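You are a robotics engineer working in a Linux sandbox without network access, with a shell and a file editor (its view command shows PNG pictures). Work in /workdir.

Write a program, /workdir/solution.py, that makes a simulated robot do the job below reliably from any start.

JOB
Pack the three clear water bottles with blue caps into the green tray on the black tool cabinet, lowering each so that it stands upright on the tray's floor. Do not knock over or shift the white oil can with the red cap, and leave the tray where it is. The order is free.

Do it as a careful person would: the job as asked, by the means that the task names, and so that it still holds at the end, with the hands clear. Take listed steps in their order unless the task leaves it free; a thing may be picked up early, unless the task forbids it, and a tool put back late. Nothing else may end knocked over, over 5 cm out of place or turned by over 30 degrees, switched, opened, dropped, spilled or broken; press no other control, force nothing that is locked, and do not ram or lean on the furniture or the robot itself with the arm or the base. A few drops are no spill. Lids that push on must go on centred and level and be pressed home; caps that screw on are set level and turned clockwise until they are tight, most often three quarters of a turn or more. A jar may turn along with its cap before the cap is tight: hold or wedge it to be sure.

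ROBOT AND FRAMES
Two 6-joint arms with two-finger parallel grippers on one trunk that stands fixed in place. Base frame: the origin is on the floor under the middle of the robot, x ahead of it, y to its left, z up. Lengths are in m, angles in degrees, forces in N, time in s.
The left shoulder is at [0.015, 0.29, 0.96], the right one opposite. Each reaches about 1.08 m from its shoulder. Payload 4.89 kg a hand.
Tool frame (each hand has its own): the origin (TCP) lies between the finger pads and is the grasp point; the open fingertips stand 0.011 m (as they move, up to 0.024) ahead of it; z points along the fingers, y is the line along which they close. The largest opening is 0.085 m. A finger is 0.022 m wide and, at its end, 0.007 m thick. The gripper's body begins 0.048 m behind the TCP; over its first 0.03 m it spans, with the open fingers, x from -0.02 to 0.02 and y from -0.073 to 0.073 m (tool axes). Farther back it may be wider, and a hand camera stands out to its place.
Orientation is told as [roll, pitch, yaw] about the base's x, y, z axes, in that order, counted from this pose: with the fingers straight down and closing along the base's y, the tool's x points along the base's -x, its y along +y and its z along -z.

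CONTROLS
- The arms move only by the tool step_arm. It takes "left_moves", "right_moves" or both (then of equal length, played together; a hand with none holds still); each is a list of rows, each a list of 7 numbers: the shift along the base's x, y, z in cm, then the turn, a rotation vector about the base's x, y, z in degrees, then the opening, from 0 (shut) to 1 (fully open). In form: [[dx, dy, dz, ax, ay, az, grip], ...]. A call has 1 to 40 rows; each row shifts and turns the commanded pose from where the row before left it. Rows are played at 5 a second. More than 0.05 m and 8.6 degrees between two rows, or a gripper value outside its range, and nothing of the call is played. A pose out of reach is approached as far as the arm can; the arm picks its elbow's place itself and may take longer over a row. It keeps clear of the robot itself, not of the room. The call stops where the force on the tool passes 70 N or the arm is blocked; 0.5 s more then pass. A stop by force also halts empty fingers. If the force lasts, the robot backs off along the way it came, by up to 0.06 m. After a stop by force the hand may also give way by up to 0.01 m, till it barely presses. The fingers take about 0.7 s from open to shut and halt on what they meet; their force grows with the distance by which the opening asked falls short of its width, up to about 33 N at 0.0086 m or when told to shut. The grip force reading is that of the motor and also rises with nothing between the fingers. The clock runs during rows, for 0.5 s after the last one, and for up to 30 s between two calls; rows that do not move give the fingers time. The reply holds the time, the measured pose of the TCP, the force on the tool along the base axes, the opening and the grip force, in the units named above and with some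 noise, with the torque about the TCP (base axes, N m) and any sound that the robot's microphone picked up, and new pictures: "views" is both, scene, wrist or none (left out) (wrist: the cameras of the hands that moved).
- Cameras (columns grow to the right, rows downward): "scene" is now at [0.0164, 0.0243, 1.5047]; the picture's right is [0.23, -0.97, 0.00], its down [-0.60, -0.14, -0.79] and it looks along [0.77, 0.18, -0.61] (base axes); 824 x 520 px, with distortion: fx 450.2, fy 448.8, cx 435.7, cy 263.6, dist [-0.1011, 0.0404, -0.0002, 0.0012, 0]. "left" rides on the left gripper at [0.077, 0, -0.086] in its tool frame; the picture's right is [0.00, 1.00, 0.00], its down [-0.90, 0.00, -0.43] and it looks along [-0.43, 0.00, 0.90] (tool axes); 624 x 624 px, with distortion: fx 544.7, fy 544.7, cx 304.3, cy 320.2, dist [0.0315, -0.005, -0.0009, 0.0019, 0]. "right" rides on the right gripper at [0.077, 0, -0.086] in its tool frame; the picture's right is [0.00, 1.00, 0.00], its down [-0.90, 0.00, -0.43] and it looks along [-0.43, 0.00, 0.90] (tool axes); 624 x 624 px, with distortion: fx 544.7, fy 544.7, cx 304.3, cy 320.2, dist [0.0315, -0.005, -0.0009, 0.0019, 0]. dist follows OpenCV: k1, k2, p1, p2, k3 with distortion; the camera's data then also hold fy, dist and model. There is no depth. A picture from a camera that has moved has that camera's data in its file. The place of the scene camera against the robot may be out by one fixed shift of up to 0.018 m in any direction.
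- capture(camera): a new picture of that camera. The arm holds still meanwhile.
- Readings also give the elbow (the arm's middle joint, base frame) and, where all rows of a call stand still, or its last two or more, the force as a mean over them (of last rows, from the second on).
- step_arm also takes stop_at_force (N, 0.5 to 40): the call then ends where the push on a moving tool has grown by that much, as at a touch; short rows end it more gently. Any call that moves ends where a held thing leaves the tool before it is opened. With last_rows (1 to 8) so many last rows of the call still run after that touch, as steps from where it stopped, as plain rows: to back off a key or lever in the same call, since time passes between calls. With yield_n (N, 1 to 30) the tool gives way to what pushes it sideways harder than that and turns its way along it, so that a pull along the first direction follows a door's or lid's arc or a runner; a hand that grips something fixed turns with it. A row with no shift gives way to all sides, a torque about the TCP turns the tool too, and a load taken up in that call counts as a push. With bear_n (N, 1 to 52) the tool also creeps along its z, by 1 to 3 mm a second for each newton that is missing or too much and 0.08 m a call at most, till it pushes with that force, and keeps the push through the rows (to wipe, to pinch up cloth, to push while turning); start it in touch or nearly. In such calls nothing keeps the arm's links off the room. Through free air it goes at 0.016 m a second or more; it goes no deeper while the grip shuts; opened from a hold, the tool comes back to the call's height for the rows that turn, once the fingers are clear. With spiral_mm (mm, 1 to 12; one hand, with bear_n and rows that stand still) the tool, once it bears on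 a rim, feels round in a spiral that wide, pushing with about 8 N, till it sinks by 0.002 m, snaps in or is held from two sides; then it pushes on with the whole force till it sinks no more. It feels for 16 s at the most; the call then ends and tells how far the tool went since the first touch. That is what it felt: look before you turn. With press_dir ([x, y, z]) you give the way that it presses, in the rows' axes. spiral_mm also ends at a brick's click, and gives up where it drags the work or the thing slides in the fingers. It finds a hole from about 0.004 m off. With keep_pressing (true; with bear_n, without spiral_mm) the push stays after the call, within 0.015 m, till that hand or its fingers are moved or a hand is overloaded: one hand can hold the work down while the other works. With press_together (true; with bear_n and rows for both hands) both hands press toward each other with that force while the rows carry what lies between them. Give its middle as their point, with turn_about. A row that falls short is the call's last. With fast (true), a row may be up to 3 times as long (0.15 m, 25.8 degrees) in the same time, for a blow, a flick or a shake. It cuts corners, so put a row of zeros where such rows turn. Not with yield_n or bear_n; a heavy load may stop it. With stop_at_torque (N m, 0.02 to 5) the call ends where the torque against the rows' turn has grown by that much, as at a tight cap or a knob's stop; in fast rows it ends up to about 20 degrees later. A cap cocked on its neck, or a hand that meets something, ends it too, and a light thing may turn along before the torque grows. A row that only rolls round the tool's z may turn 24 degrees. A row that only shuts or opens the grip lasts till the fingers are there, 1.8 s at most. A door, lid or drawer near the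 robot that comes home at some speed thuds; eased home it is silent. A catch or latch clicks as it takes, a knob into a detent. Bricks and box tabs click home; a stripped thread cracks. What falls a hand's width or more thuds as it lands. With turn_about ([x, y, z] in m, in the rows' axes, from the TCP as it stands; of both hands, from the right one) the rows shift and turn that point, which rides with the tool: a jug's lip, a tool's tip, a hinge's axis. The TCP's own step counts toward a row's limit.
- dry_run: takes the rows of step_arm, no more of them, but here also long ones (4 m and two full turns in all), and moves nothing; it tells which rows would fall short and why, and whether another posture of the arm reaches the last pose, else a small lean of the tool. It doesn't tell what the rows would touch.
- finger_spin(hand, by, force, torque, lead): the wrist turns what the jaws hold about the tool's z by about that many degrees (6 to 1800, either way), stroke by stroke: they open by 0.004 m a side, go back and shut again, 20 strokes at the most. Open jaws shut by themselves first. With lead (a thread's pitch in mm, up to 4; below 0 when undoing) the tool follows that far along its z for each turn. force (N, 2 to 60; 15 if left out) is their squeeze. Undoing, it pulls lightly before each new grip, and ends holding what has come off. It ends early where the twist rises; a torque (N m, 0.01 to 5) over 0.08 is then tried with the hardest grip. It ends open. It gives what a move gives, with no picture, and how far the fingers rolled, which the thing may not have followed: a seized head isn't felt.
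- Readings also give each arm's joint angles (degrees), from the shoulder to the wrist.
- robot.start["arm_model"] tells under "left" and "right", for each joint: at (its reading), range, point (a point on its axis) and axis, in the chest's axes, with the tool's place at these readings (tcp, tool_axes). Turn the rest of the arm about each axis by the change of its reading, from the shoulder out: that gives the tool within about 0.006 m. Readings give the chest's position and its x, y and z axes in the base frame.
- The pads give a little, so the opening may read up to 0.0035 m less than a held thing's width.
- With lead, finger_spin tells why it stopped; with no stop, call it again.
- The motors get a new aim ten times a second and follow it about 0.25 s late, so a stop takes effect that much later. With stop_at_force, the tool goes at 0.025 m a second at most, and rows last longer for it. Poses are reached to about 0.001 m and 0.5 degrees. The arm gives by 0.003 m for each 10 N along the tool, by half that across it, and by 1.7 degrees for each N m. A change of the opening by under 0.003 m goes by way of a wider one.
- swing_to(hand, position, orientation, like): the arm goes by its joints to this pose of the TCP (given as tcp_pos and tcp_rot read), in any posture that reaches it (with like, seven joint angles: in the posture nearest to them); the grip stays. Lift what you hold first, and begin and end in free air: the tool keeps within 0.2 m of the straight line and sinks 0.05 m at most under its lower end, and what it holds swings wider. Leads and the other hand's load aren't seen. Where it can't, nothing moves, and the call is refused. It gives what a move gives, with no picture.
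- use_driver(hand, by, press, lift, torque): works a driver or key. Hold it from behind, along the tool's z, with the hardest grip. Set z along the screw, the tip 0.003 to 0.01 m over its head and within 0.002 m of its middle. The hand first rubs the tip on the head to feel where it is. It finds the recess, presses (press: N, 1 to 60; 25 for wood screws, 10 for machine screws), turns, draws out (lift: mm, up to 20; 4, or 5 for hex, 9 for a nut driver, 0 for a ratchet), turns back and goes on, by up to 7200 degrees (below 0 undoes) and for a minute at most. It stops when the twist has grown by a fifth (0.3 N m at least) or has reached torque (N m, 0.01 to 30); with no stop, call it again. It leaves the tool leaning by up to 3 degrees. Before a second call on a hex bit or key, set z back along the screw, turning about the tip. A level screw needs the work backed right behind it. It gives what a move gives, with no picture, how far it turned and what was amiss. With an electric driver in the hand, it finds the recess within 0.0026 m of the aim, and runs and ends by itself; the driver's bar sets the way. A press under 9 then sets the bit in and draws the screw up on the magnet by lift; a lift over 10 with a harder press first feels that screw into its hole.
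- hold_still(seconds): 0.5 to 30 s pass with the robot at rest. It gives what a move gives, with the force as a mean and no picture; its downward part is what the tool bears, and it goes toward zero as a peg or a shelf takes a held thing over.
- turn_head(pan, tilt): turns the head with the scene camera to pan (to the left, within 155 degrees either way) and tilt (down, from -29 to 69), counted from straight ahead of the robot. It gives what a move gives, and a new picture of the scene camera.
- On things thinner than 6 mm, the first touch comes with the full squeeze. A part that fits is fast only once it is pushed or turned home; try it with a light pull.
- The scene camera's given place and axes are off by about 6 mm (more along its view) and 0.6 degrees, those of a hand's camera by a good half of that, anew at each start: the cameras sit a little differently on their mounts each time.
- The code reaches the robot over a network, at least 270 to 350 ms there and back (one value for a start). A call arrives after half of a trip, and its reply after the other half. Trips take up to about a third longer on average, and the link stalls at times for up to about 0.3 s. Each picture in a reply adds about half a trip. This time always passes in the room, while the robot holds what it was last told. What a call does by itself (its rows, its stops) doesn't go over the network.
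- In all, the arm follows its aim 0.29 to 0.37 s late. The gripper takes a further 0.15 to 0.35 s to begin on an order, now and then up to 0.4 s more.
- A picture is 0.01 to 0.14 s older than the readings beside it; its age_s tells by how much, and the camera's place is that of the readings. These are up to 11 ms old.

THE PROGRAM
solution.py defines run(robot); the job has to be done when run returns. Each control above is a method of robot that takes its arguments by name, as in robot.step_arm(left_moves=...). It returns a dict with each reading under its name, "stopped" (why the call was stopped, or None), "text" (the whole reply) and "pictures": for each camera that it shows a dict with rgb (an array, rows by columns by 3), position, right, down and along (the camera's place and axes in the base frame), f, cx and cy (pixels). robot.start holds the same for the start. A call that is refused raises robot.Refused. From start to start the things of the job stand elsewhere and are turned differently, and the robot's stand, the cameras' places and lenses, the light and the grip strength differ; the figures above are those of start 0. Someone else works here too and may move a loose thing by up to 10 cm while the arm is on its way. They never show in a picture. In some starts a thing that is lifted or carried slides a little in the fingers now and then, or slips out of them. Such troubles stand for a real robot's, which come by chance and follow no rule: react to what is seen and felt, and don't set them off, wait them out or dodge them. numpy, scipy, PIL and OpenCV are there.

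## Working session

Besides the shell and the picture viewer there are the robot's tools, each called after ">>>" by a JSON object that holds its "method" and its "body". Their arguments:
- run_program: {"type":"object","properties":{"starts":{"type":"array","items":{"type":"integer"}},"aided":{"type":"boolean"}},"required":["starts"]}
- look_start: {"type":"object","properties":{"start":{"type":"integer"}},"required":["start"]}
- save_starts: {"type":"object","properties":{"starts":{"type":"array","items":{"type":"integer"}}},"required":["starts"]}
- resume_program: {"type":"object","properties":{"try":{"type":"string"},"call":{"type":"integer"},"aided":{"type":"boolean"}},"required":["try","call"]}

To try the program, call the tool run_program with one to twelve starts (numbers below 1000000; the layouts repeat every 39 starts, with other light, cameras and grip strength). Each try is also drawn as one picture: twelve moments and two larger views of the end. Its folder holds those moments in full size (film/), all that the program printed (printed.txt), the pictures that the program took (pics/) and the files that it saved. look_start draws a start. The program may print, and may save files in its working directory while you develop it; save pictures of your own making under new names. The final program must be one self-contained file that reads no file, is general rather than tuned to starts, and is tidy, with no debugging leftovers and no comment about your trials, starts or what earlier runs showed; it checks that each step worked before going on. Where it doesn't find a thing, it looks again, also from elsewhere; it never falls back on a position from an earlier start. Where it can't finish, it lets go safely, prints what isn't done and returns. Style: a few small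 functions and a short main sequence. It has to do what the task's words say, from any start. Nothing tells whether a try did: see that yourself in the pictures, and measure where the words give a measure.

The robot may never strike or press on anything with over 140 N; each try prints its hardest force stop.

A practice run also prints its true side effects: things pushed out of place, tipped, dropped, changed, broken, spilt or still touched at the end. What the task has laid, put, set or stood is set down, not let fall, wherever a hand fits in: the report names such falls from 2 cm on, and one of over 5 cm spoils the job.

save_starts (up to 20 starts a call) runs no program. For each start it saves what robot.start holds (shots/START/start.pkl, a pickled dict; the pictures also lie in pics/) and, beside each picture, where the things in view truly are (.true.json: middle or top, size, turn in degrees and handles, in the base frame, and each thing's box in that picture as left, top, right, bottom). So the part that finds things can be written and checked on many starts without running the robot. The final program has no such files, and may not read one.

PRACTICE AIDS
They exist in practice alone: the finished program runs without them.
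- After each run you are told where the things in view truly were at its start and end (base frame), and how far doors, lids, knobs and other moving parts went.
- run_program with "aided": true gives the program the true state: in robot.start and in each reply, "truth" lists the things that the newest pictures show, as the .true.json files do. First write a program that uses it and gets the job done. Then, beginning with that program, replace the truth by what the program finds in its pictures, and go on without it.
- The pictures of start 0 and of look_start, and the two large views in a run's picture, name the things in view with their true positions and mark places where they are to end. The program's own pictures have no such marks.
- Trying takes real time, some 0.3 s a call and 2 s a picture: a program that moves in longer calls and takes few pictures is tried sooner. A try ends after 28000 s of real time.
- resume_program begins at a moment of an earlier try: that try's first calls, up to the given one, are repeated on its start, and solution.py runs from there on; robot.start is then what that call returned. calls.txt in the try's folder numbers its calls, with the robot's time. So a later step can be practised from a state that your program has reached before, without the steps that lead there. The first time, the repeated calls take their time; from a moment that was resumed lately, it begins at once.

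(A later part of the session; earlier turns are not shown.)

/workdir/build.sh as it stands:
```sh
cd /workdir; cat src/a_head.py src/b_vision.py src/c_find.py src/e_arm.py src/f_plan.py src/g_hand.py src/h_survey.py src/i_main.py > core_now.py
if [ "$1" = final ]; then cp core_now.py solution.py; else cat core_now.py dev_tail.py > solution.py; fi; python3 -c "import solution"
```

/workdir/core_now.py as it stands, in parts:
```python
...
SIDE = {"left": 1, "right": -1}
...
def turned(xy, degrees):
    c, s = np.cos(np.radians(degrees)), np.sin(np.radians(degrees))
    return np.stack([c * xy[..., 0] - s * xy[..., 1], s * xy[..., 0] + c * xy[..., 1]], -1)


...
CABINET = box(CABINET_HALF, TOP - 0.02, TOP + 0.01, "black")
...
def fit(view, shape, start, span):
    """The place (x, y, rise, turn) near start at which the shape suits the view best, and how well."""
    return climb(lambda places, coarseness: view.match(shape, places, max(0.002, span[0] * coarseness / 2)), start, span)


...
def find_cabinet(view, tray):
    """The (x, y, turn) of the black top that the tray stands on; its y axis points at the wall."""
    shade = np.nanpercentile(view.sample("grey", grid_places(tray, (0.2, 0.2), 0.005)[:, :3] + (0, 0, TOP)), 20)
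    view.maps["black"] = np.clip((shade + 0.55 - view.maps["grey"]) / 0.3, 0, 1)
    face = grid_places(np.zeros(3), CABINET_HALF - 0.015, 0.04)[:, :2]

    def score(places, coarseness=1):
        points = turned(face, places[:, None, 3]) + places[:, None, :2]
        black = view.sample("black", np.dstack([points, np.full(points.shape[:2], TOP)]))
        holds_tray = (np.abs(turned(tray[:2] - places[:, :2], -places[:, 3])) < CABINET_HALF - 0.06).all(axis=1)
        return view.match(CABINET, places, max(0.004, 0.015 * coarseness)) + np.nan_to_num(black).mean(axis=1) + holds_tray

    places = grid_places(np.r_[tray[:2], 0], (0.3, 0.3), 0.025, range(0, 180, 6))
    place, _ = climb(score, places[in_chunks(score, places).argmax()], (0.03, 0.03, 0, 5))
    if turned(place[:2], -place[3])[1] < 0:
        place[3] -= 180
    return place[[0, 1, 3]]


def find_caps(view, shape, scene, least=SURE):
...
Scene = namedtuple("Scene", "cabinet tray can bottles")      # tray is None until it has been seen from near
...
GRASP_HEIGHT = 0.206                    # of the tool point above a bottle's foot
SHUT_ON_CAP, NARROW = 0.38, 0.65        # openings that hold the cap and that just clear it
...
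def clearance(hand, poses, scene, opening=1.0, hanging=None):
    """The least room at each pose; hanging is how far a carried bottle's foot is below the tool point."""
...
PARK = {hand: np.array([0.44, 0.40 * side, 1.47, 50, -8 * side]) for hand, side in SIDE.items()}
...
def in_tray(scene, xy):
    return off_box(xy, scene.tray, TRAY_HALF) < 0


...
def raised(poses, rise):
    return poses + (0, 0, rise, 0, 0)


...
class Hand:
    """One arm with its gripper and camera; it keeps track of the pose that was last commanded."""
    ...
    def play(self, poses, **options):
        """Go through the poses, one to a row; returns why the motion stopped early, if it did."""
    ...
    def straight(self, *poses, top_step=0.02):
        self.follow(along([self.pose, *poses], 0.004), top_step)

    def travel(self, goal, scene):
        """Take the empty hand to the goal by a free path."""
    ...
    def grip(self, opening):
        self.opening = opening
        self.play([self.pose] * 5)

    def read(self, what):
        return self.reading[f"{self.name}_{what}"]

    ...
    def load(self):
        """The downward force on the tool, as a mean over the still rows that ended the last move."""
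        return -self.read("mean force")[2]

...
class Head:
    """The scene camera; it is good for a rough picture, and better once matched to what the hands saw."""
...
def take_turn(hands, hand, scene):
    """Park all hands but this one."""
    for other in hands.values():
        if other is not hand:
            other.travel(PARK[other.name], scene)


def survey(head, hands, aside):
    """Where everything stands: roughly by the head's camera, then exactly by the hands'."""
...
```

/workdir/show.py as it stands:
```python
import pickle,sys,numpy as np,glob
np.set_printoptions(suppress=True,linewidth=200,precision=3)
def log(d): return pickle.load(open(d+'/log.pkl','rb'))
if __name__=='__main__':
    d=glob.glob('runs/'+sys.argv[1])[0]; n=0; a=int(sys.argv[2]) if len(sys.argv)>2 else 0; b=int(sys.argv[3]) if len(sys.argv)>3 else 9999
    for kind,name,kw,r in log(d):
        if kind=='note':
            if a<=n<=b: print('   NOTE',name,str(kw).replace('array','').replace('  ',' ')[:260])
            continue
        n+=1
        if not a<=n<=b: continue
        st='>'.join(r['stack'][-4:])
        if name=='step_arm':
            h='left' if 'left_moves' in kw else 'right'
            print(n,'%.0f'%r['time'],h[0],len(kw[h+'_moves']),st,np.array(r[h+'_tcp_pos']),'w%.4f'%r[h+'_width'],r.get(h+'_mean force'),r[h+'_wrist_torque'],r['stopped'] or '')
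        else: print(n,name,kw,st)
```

View /workdir/v/a.png

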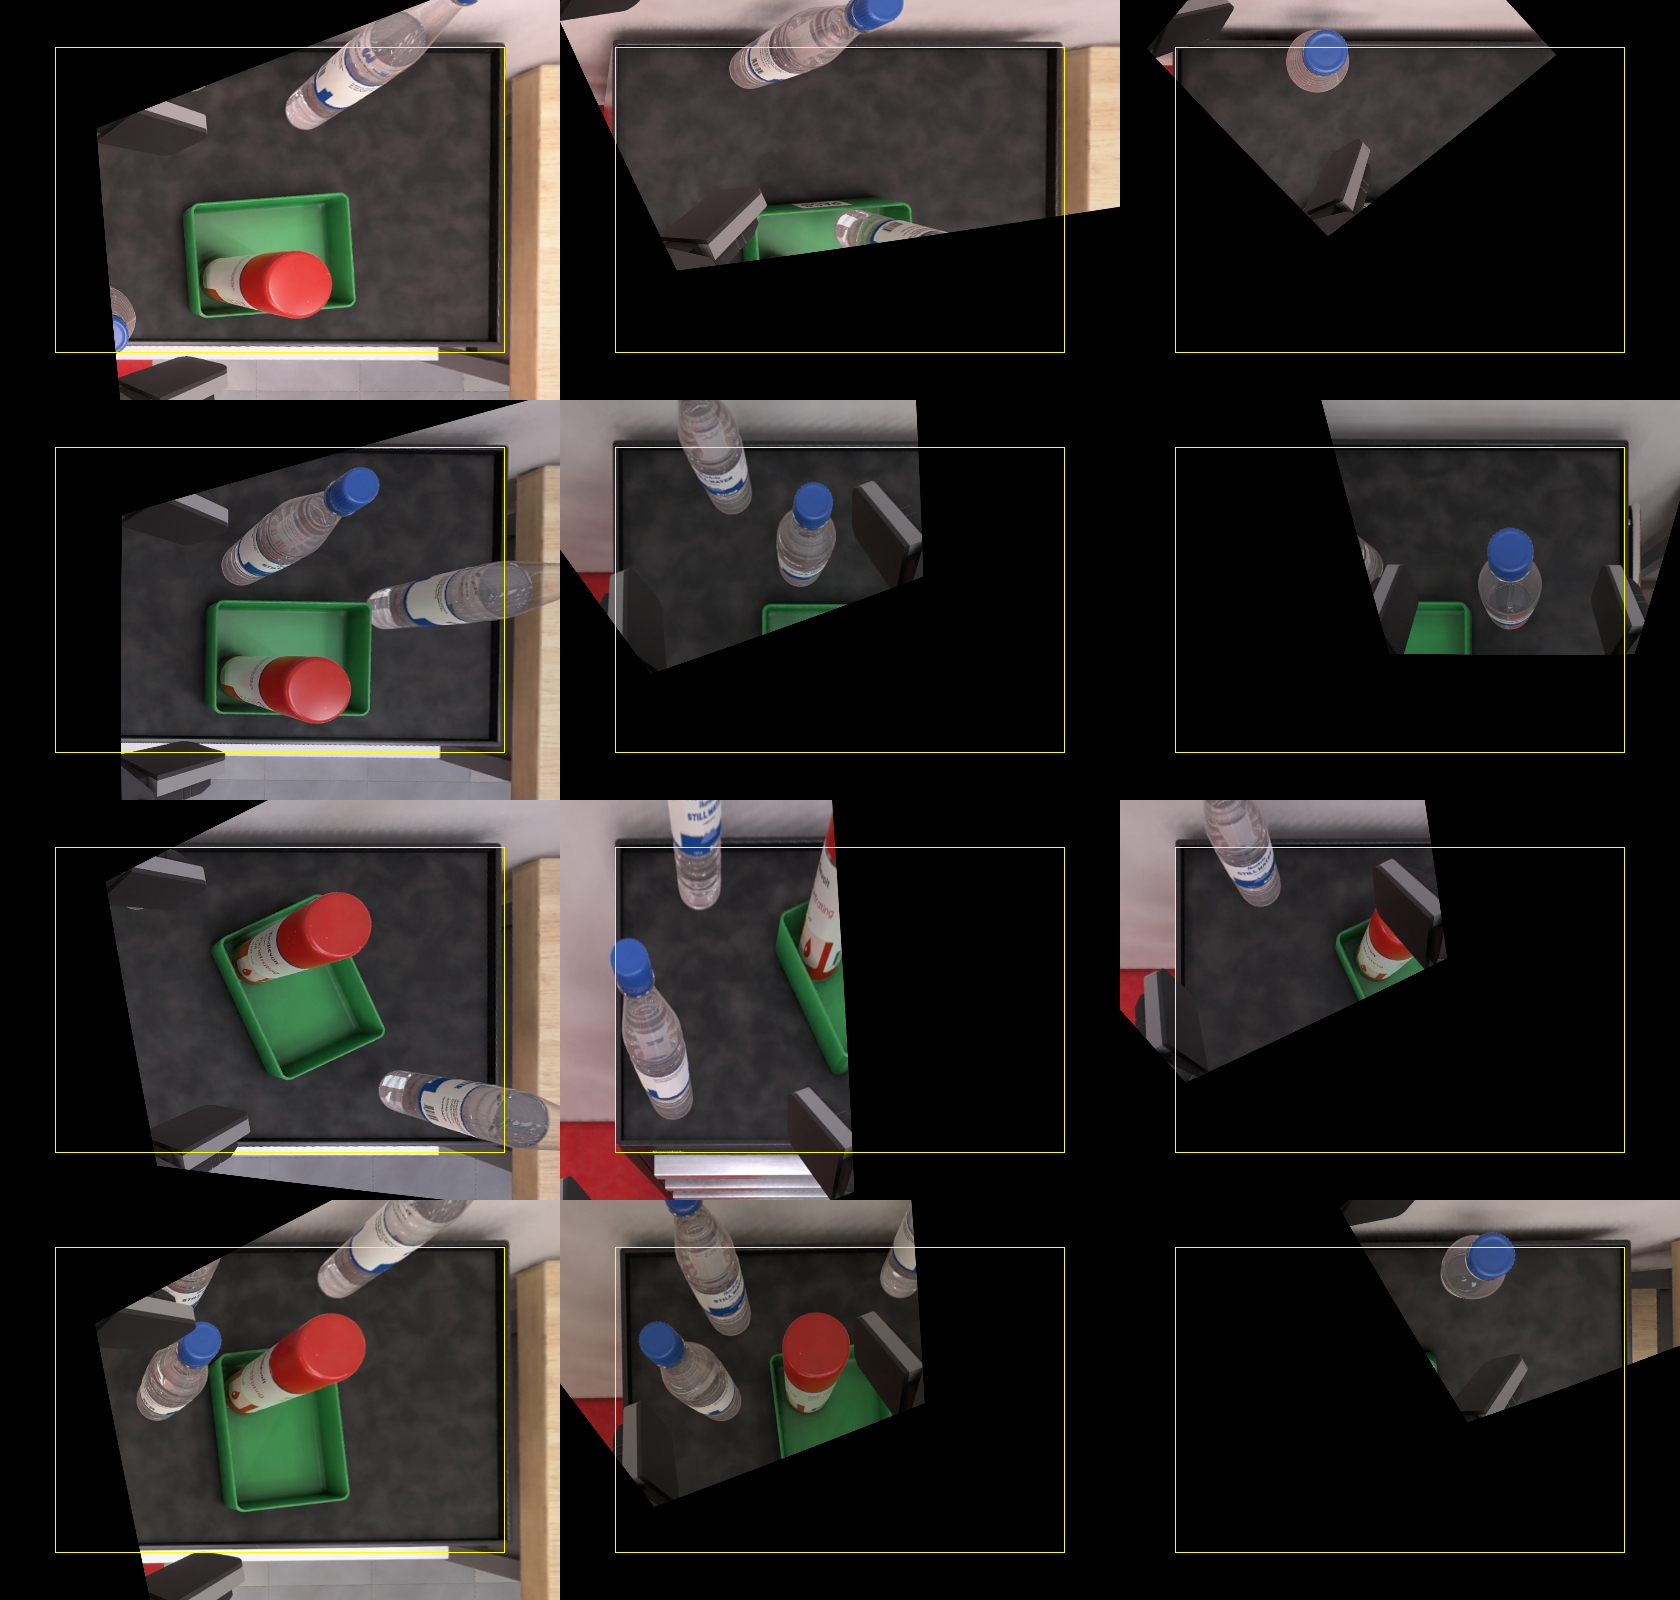

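```bash
cd /workdir && python3 - <<'E'
s=open('src/c_find.py').read()
s=s.replace('''        place[3] -= 180
    return place[[0, 1, 3]]
''','''        place[3] -= 180
    far_edges = CABINET._replace(points=CABINET.points[:60], normals=CABINET.normals[:60])
    return fit(view, far_edges, place, (0.012, 0.012, 0, 1.5))[0][[0, 1, 3]]
''')
open('src/c_find.py','w').write(s)
E
sh build.sh; cat > exp3.py <<'E'

def run(robot):
    head, hands = Head(robot), {name: Hand(robot, name) for name in SIDE}
    for hand in hands.values():
        hand.straight(raised(hand.pose, 0.08), PARK[hand.name], top_step=0.045)
    scene = survey(head, hands, 0)
    cab = scene.cabinet
    hand = hands["right"]
    take_turn(hands, hand, scene)
    hand.grip(0)
    for x in (-0.1, 0.0):
        xy = cab[:2] + turned(np.array([x, 0.17]), cab[2])
        pose = np.r_[xy, 1.30, 15, cab[2] + 90]
        hand.travel(pose, scene._replace(tray=None))
        end = pose.copy(); end[:2] += turned(np.array([0, 0.11]), cab[2])
        st = hand.play(np.linspace(pose, end, 40)[1:], stop_at_force=2)
        print(cab, bool(st), turned(np.array(hand.read("tcp_pos")[:2]) - cab[:2], -cab[2]), hand.read("contact_force"), 'reach' in hand.reading['text'])
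        hand.straight(pose)
E
cat core_now.py exp3.py > solution.py
cat > t_r.py <<'E'
from show import *
import cv2,time
exec(open('core_now.py').read())
mv=[l[2] for l in log('runs/007_start2') if l[0]=='note' and l[1]=='move'][-1]
h,take,leave,sc=mv; sc=Scene(*sc); ims=[]
xs=np.arange(1.1,.4,-.004); ys=np.arange(.5,-.3,-.004)
for rise in (.015,.059,.12):
    X=np.stack(np.broadcast_arrays(xs[:,None],ys[None]),-1).reshape(-1,2)
    best=np.max([clearance(h,np.c_[X,np.tile([1.166+rise,45,hd],(len(X),1))],sc,SHUT_ON_CAP,GRASP_HEIGHT) for hd in range(-80,30,10)],axis=0).reshape(len(xs),-1)
    im=cv2.applyColorMap((np.clip(best/.04,0,1)*255).astype(np.uint8),cv2.COLORMAP_VIRIDIS); im[best<.004]=0
    for p in (take,leave): cv2.circle(im,(int((.5-p[1])/.004),int((1.1-p[0])/.004)),2,(0,0,255),-1)
    ims.append(cv2.resize(im,None,fx=2.5,fy=2.5))
cv2.imwrite('v/a.png',np.hstack(ims))
E
python3 t_r.py
```

```text
(no output)
```

View /workdir/v/a.png

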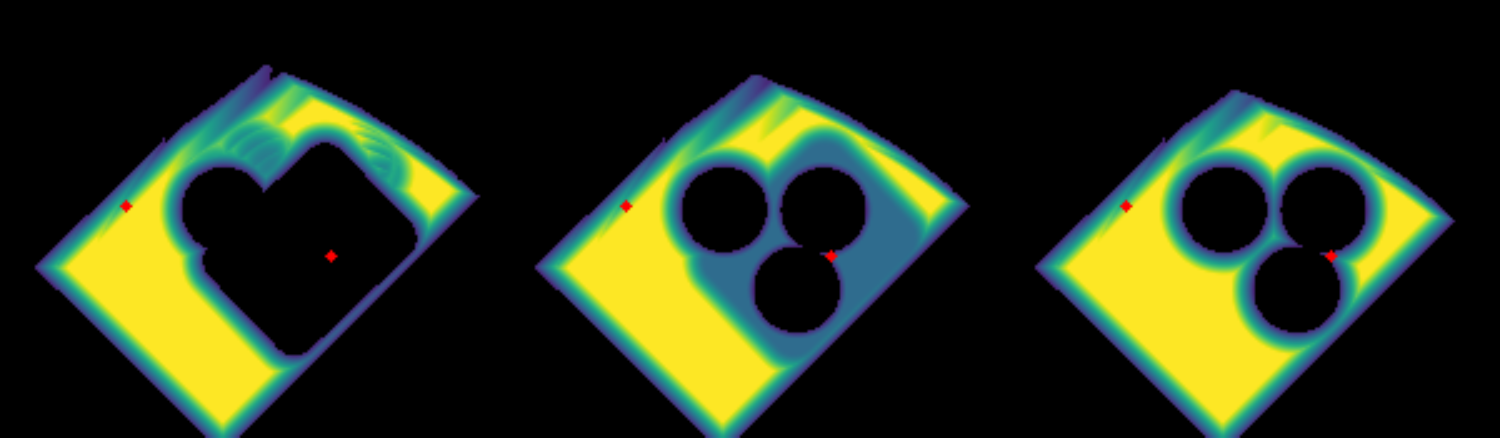

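>>> {"method": "run_program", "body": {"starts": [1,7,20], "aided": true}}

```text
start 1: the program ran to its end; ended at 77 s after 14 calls; force stops 0; side effects: none; picture: runs/008_start1/film.png
truly, at the start (base frame, m): water bottle middle [0.788, -0.643, 1.066], turned 101.0 degrees; water bottle middle [0.532, -0.248, 1.066], turned 104.0 degrees; water bottle middle [0.636, -0.215, 1.066], turned 0.0 degrees; penetrating oil can middle [0.544, -0.358, 1.045], turned -86.0 degrees; lid middle [0.532, -0.248, 1.17], turned 104.0 degrees; lid middle [0.544, -0.358, 1.117], turned -86.0 degrees; lid middle [0.636, -0.215, 1.17], turned 0.0 degrees; parts tray middle [0.578, -0.416, 0.982], turned -86.0 degrees; top tool cabinet drawer middle [0.501, -0.5, 0.872], slid to 0.0 (shut 0.0, open 0.375); lid middle [0.788, -0.643, 1.17], turned 101.0 degrees; second tool cabinet drawer middle [0.501, -0.5, 0.779], slid to 0.0 (shut 0.0, open 0.375)
truly, at the end (base frame, m): water bottle middle [0.788, -0.643, 1.066], turned 101.0 degrees; water bottle middle [0.532, -0.248, 1.066], turned 104.0 degrees; water bottle middle [0.636, -0.215, 1.066], turned 0.0 degrees; penetrating oil can middle [0.544, -0.358, 1.045], turned -86.0 degrees; lid middle [0.788, -0.643, 1.17], turned 101.0 degrees; lid middle [0.544, -0.358, 1.117], turned -86.0 degrees; lid middle [0.636, -0.215, 1.17], turned 0.0 degrees; lid middle [0.532, -0.248, 1.17], turned 104.0 degrees; parts tray middle [0.578, -0.416, 0.982], turned -86.0 degrees
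truly, parts that move: top tool cabinet drawer slides from 0 (shut) to 375 (open) mm: 0 at the start, 0 to 0 on the way, 0 at the end; second tool cabinet drawer slides from 0 (shut) to 375 (open) mm: 0 at the start, 0 to 0 on the way, 0 at the end
[  0.59863324  -0.50554783 -88.828125  ] True [-0.10051671  0.22747007] [-1.1, -0.9, 0.2] False
[  0.59863324  -0.50554783 -88.828125  ] True [-0.00183327  0.22565145] [-1.7, 0.5, 0.8] False

start 7: the program ran to its end; ended at 90 s after 18 calls; force stops 0; side effects: none; picture: runs/008_start7/film.png
truly, at the start (base frame, m): water bottle middle [0.747, -0.119, 1.066], turned 11.0 degrees; pass tray top [0.948, 0.014, 0.964], turned 178.0 degrees; water bottle middle [0.542, 0.071, 1.066], turned 11.0 degrees; water bottle middle [0.814, 0.274, 1.066], turned 34.0 degrees; penetrating oil can middle [1.009, 0.042, 1.045], turned 178.0 degrees; lid middle [0.542, 0.071, 1.17], turned 11.0 degrees; lid middle [0.747, -0.119, 1.17], turned 11.0 degrees; lid middle [0.814, 0.274, 1.17], turned 34.0 degrees
truly, at the end (base frame, m): water bottle middle [0.747, -0.119, 1.066], turned 11.0 degrees; pass tray top [0.948, 0.014, 0.964], turned 178.0 degrees; water bottle middle [0.542, 0.071, 1.066], turned 11.0 degrees; water bottle middle [0.814, 0.274, 1.066], turned 34.0 degrees; penetrating oil can middle [1.009, 0.042, 1.045], turned 178.0 degrees; lid middle [0.814, 0.274, 1.17], turned 34.0 degrees; lid middle [1.009, 0.042, 1.117], turned 178.0 degrees; lid middle [0.542, 0.071, 1.17], turned 11.0 degrees; parts tray middle [0.948, 0.014, 0.982], turned 178.0 degrees; top tool cabinet drawer middle [0.743, -0.035, 0.872], slid to 0.0 (shut 0.0, open 0.375)
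truly, parts that move: top tool cabinet drawer slides from 0 (shut) to 375 (open) mm: 0 at the start, 0 to 0 on the way, 0 at the end
[ 8.08240644e-01  3.28908400e-02 -4.48515625e+01] False [-0.10056243  0.17291432] [-0.1, -0.2, 0.2] True
[ 8.08240644e-01  3.28908400e-02 -4.48515625e+01] False [-0.00154345  0.15476793] [0.3, 1.0, 0.5] True

start 20: the program ran to its end; ended at 102 s after 19 calls; force stops 0; side effects: none; picture: runs/008_start20/film.png
truly, at the start (base frame, m): water bottle middle [0.894, -0.163, 1.066], turned -144.0 degrees; pass tray top [0.847, 0.081, 0.964], turned 38.0 degrees; water bottle middle [0.478, 0.161, 1.066], turned 67.0 degrees; water bottle middle [0.765, 0.255, 1.066], turned 145.0 degrees; penetrating oil can middle [0.818, 0.02, 1.045], turned 38.0 degrees; lid middle [0.478, 0.161, 1.17], turned 67.0 degrees; lid middle [0.765, 0.255, 1.17], turned 145.0 degrees; lid middle [0.818, 0.02, 1.117], turned 38.0 degrees
truly, at the end (base frame, m): water bottle middle [0.894, -0.163, 1.066], turned -144.0 degrees; pass tray top [0.847, 0.081, 0.964], turned 38.0 degrees; water bottle middle [0.478, 0.161, 1.066], turned 67.0 degrees; water bottle middle [0.765, 0.255, 1.066], turned 145.0 degrees; penetrating oil can middle [0.818, 0.02, 1.045], turned 38.0 degrees; lid middle [0.818, 0.02, 1.117], turned 38.0 degrees; lid middle [0.765, 0.255, 1.17], turned 145.0 degrees; lid middle [0.894, -0.163, 1.17], turned -144.0 degrees; parts tray middle [0.847, 0.081, 0.982], turned 38.0 degrees; lid middle [0.478, 0.161, 1.17], turned 67.0 degrees; top tool cabinet drawer middle [0.708, 0.001, 0.872], slid to 0.0 (shut 0.0, open 0.375)
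truly, parts that move: top tool cabinet drawer slides from 0 (shut) to 375 (open) mm: 0 at the start, 0 to 0 on the way, 0 at the end
[  0.77712827   0.07076975 -44.9296875 ] False [-0.09931872  0.17329387] [0.0, -0.6, 0.6] True
[  0.77712827   0.07076975 -44.9296875 ] False [-0.00069224  0.1610813 ] [0.6, -0.4, 0.4] True
```

```bash
cd /workdir && cat > t_m.py <<'E'
from show import *
import os
exec(open('core_now.py').read())
Ls=pickle.load(open('layouts.pkl','rb'))
for d in sorted(glob.glob('runs/'+sys.argv[1]),key=lambda d:(d.split('_')[0],int(d.split('start')[1]))):
    s=int(d.split('start')[1]); cab,tray,B=Ls[s%39]; can=tray[:2]+turned(np.array([-.06,-.03]),tray[2]); o=[]
    for l in log(d):
        if l[0]=='note' and l[1]=='scene':
            sc=Scene(*l[2])
            o.append('T%.0f/%.1f c%.0f b%s'%(1000*np.linalg.norm(sc.tray[:2]-tray[:2]),(sc.tray[2]-tray[2]+90)%180-90,1000*np.linalg.norm(sc.can-can),','.join('%.0f'%(1000*np.linalg.norm(B-b,axis=1).min()) for b in sc.bottles if not in_tray(sc,b))))
    print(s,' | '.join(o))
E
python3 t_m.py '007_*'
```

```text
1 T2/0.2 c2 b3,2,2 | T2/0.3 c2 b4,2 | T2/0.3 c3 b5 | T2/0.1 c3 b
2 T2/-0.9 c2 b2,5,4 | T1/-1.3 c1 b2,4
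3 T1/-0.7 c2 b0,1,2 | T1/-0.7 c1 b1,2 | T1/-1.0 c1 b1 | T0/-0.4 c1 b
4 T3/0.1 c4 b2,2,2 | T2/0.1 c4 b3,2 | T2/0.2 c4 b3 | T2/0.4 c3 b
5 T3/-0.3 c3 b3,1,2 | T3/-0.0 c3 b3,3 | T3/-0.2 c3 b2 | T3/-0.2 c3 b
6 T1/-0.3 c1 b1,2,1 | T2/-0.3 c2 b1,2 | T2/-0.2 c2 b1 | T2/-0.2 c2 b
7 T3/-0.5 c2 b1,1,1 | T3/-0.3 c3 b1,2 | T3/-0.4 c3 b1 | T3/-0.4 c3 b
11 T1/-0.1 c1 b3,2,0 | T2/0.2 c1 b2,2 | T2/-0.1 c0 b2 | T1/-0.2 c0 b
14 T3/-0.1 c2 b3,2,2 | T3/-0.1 c2 b2,2 | T2/-0.1 c2 b1 | T3/-0.2 c2 b
17 T2/-0.2 c0 b0,1,0 | T1/-0.2 c0 b1,1 | T1/-0.3 c1 b1 | T1/-0.3 c0 b
18 T1/0.0 c1 b1,2,1 | T1/-0.1 c1 b1,1 | T2/-0.4 c1 b1 | T2/-0.1 c1 b
34 T1/0.1 c1 b1,1,1 | T1/0.0 c1 b1,1 | T1/0.1 c1 b1 | T2/0.7 c1 b
```

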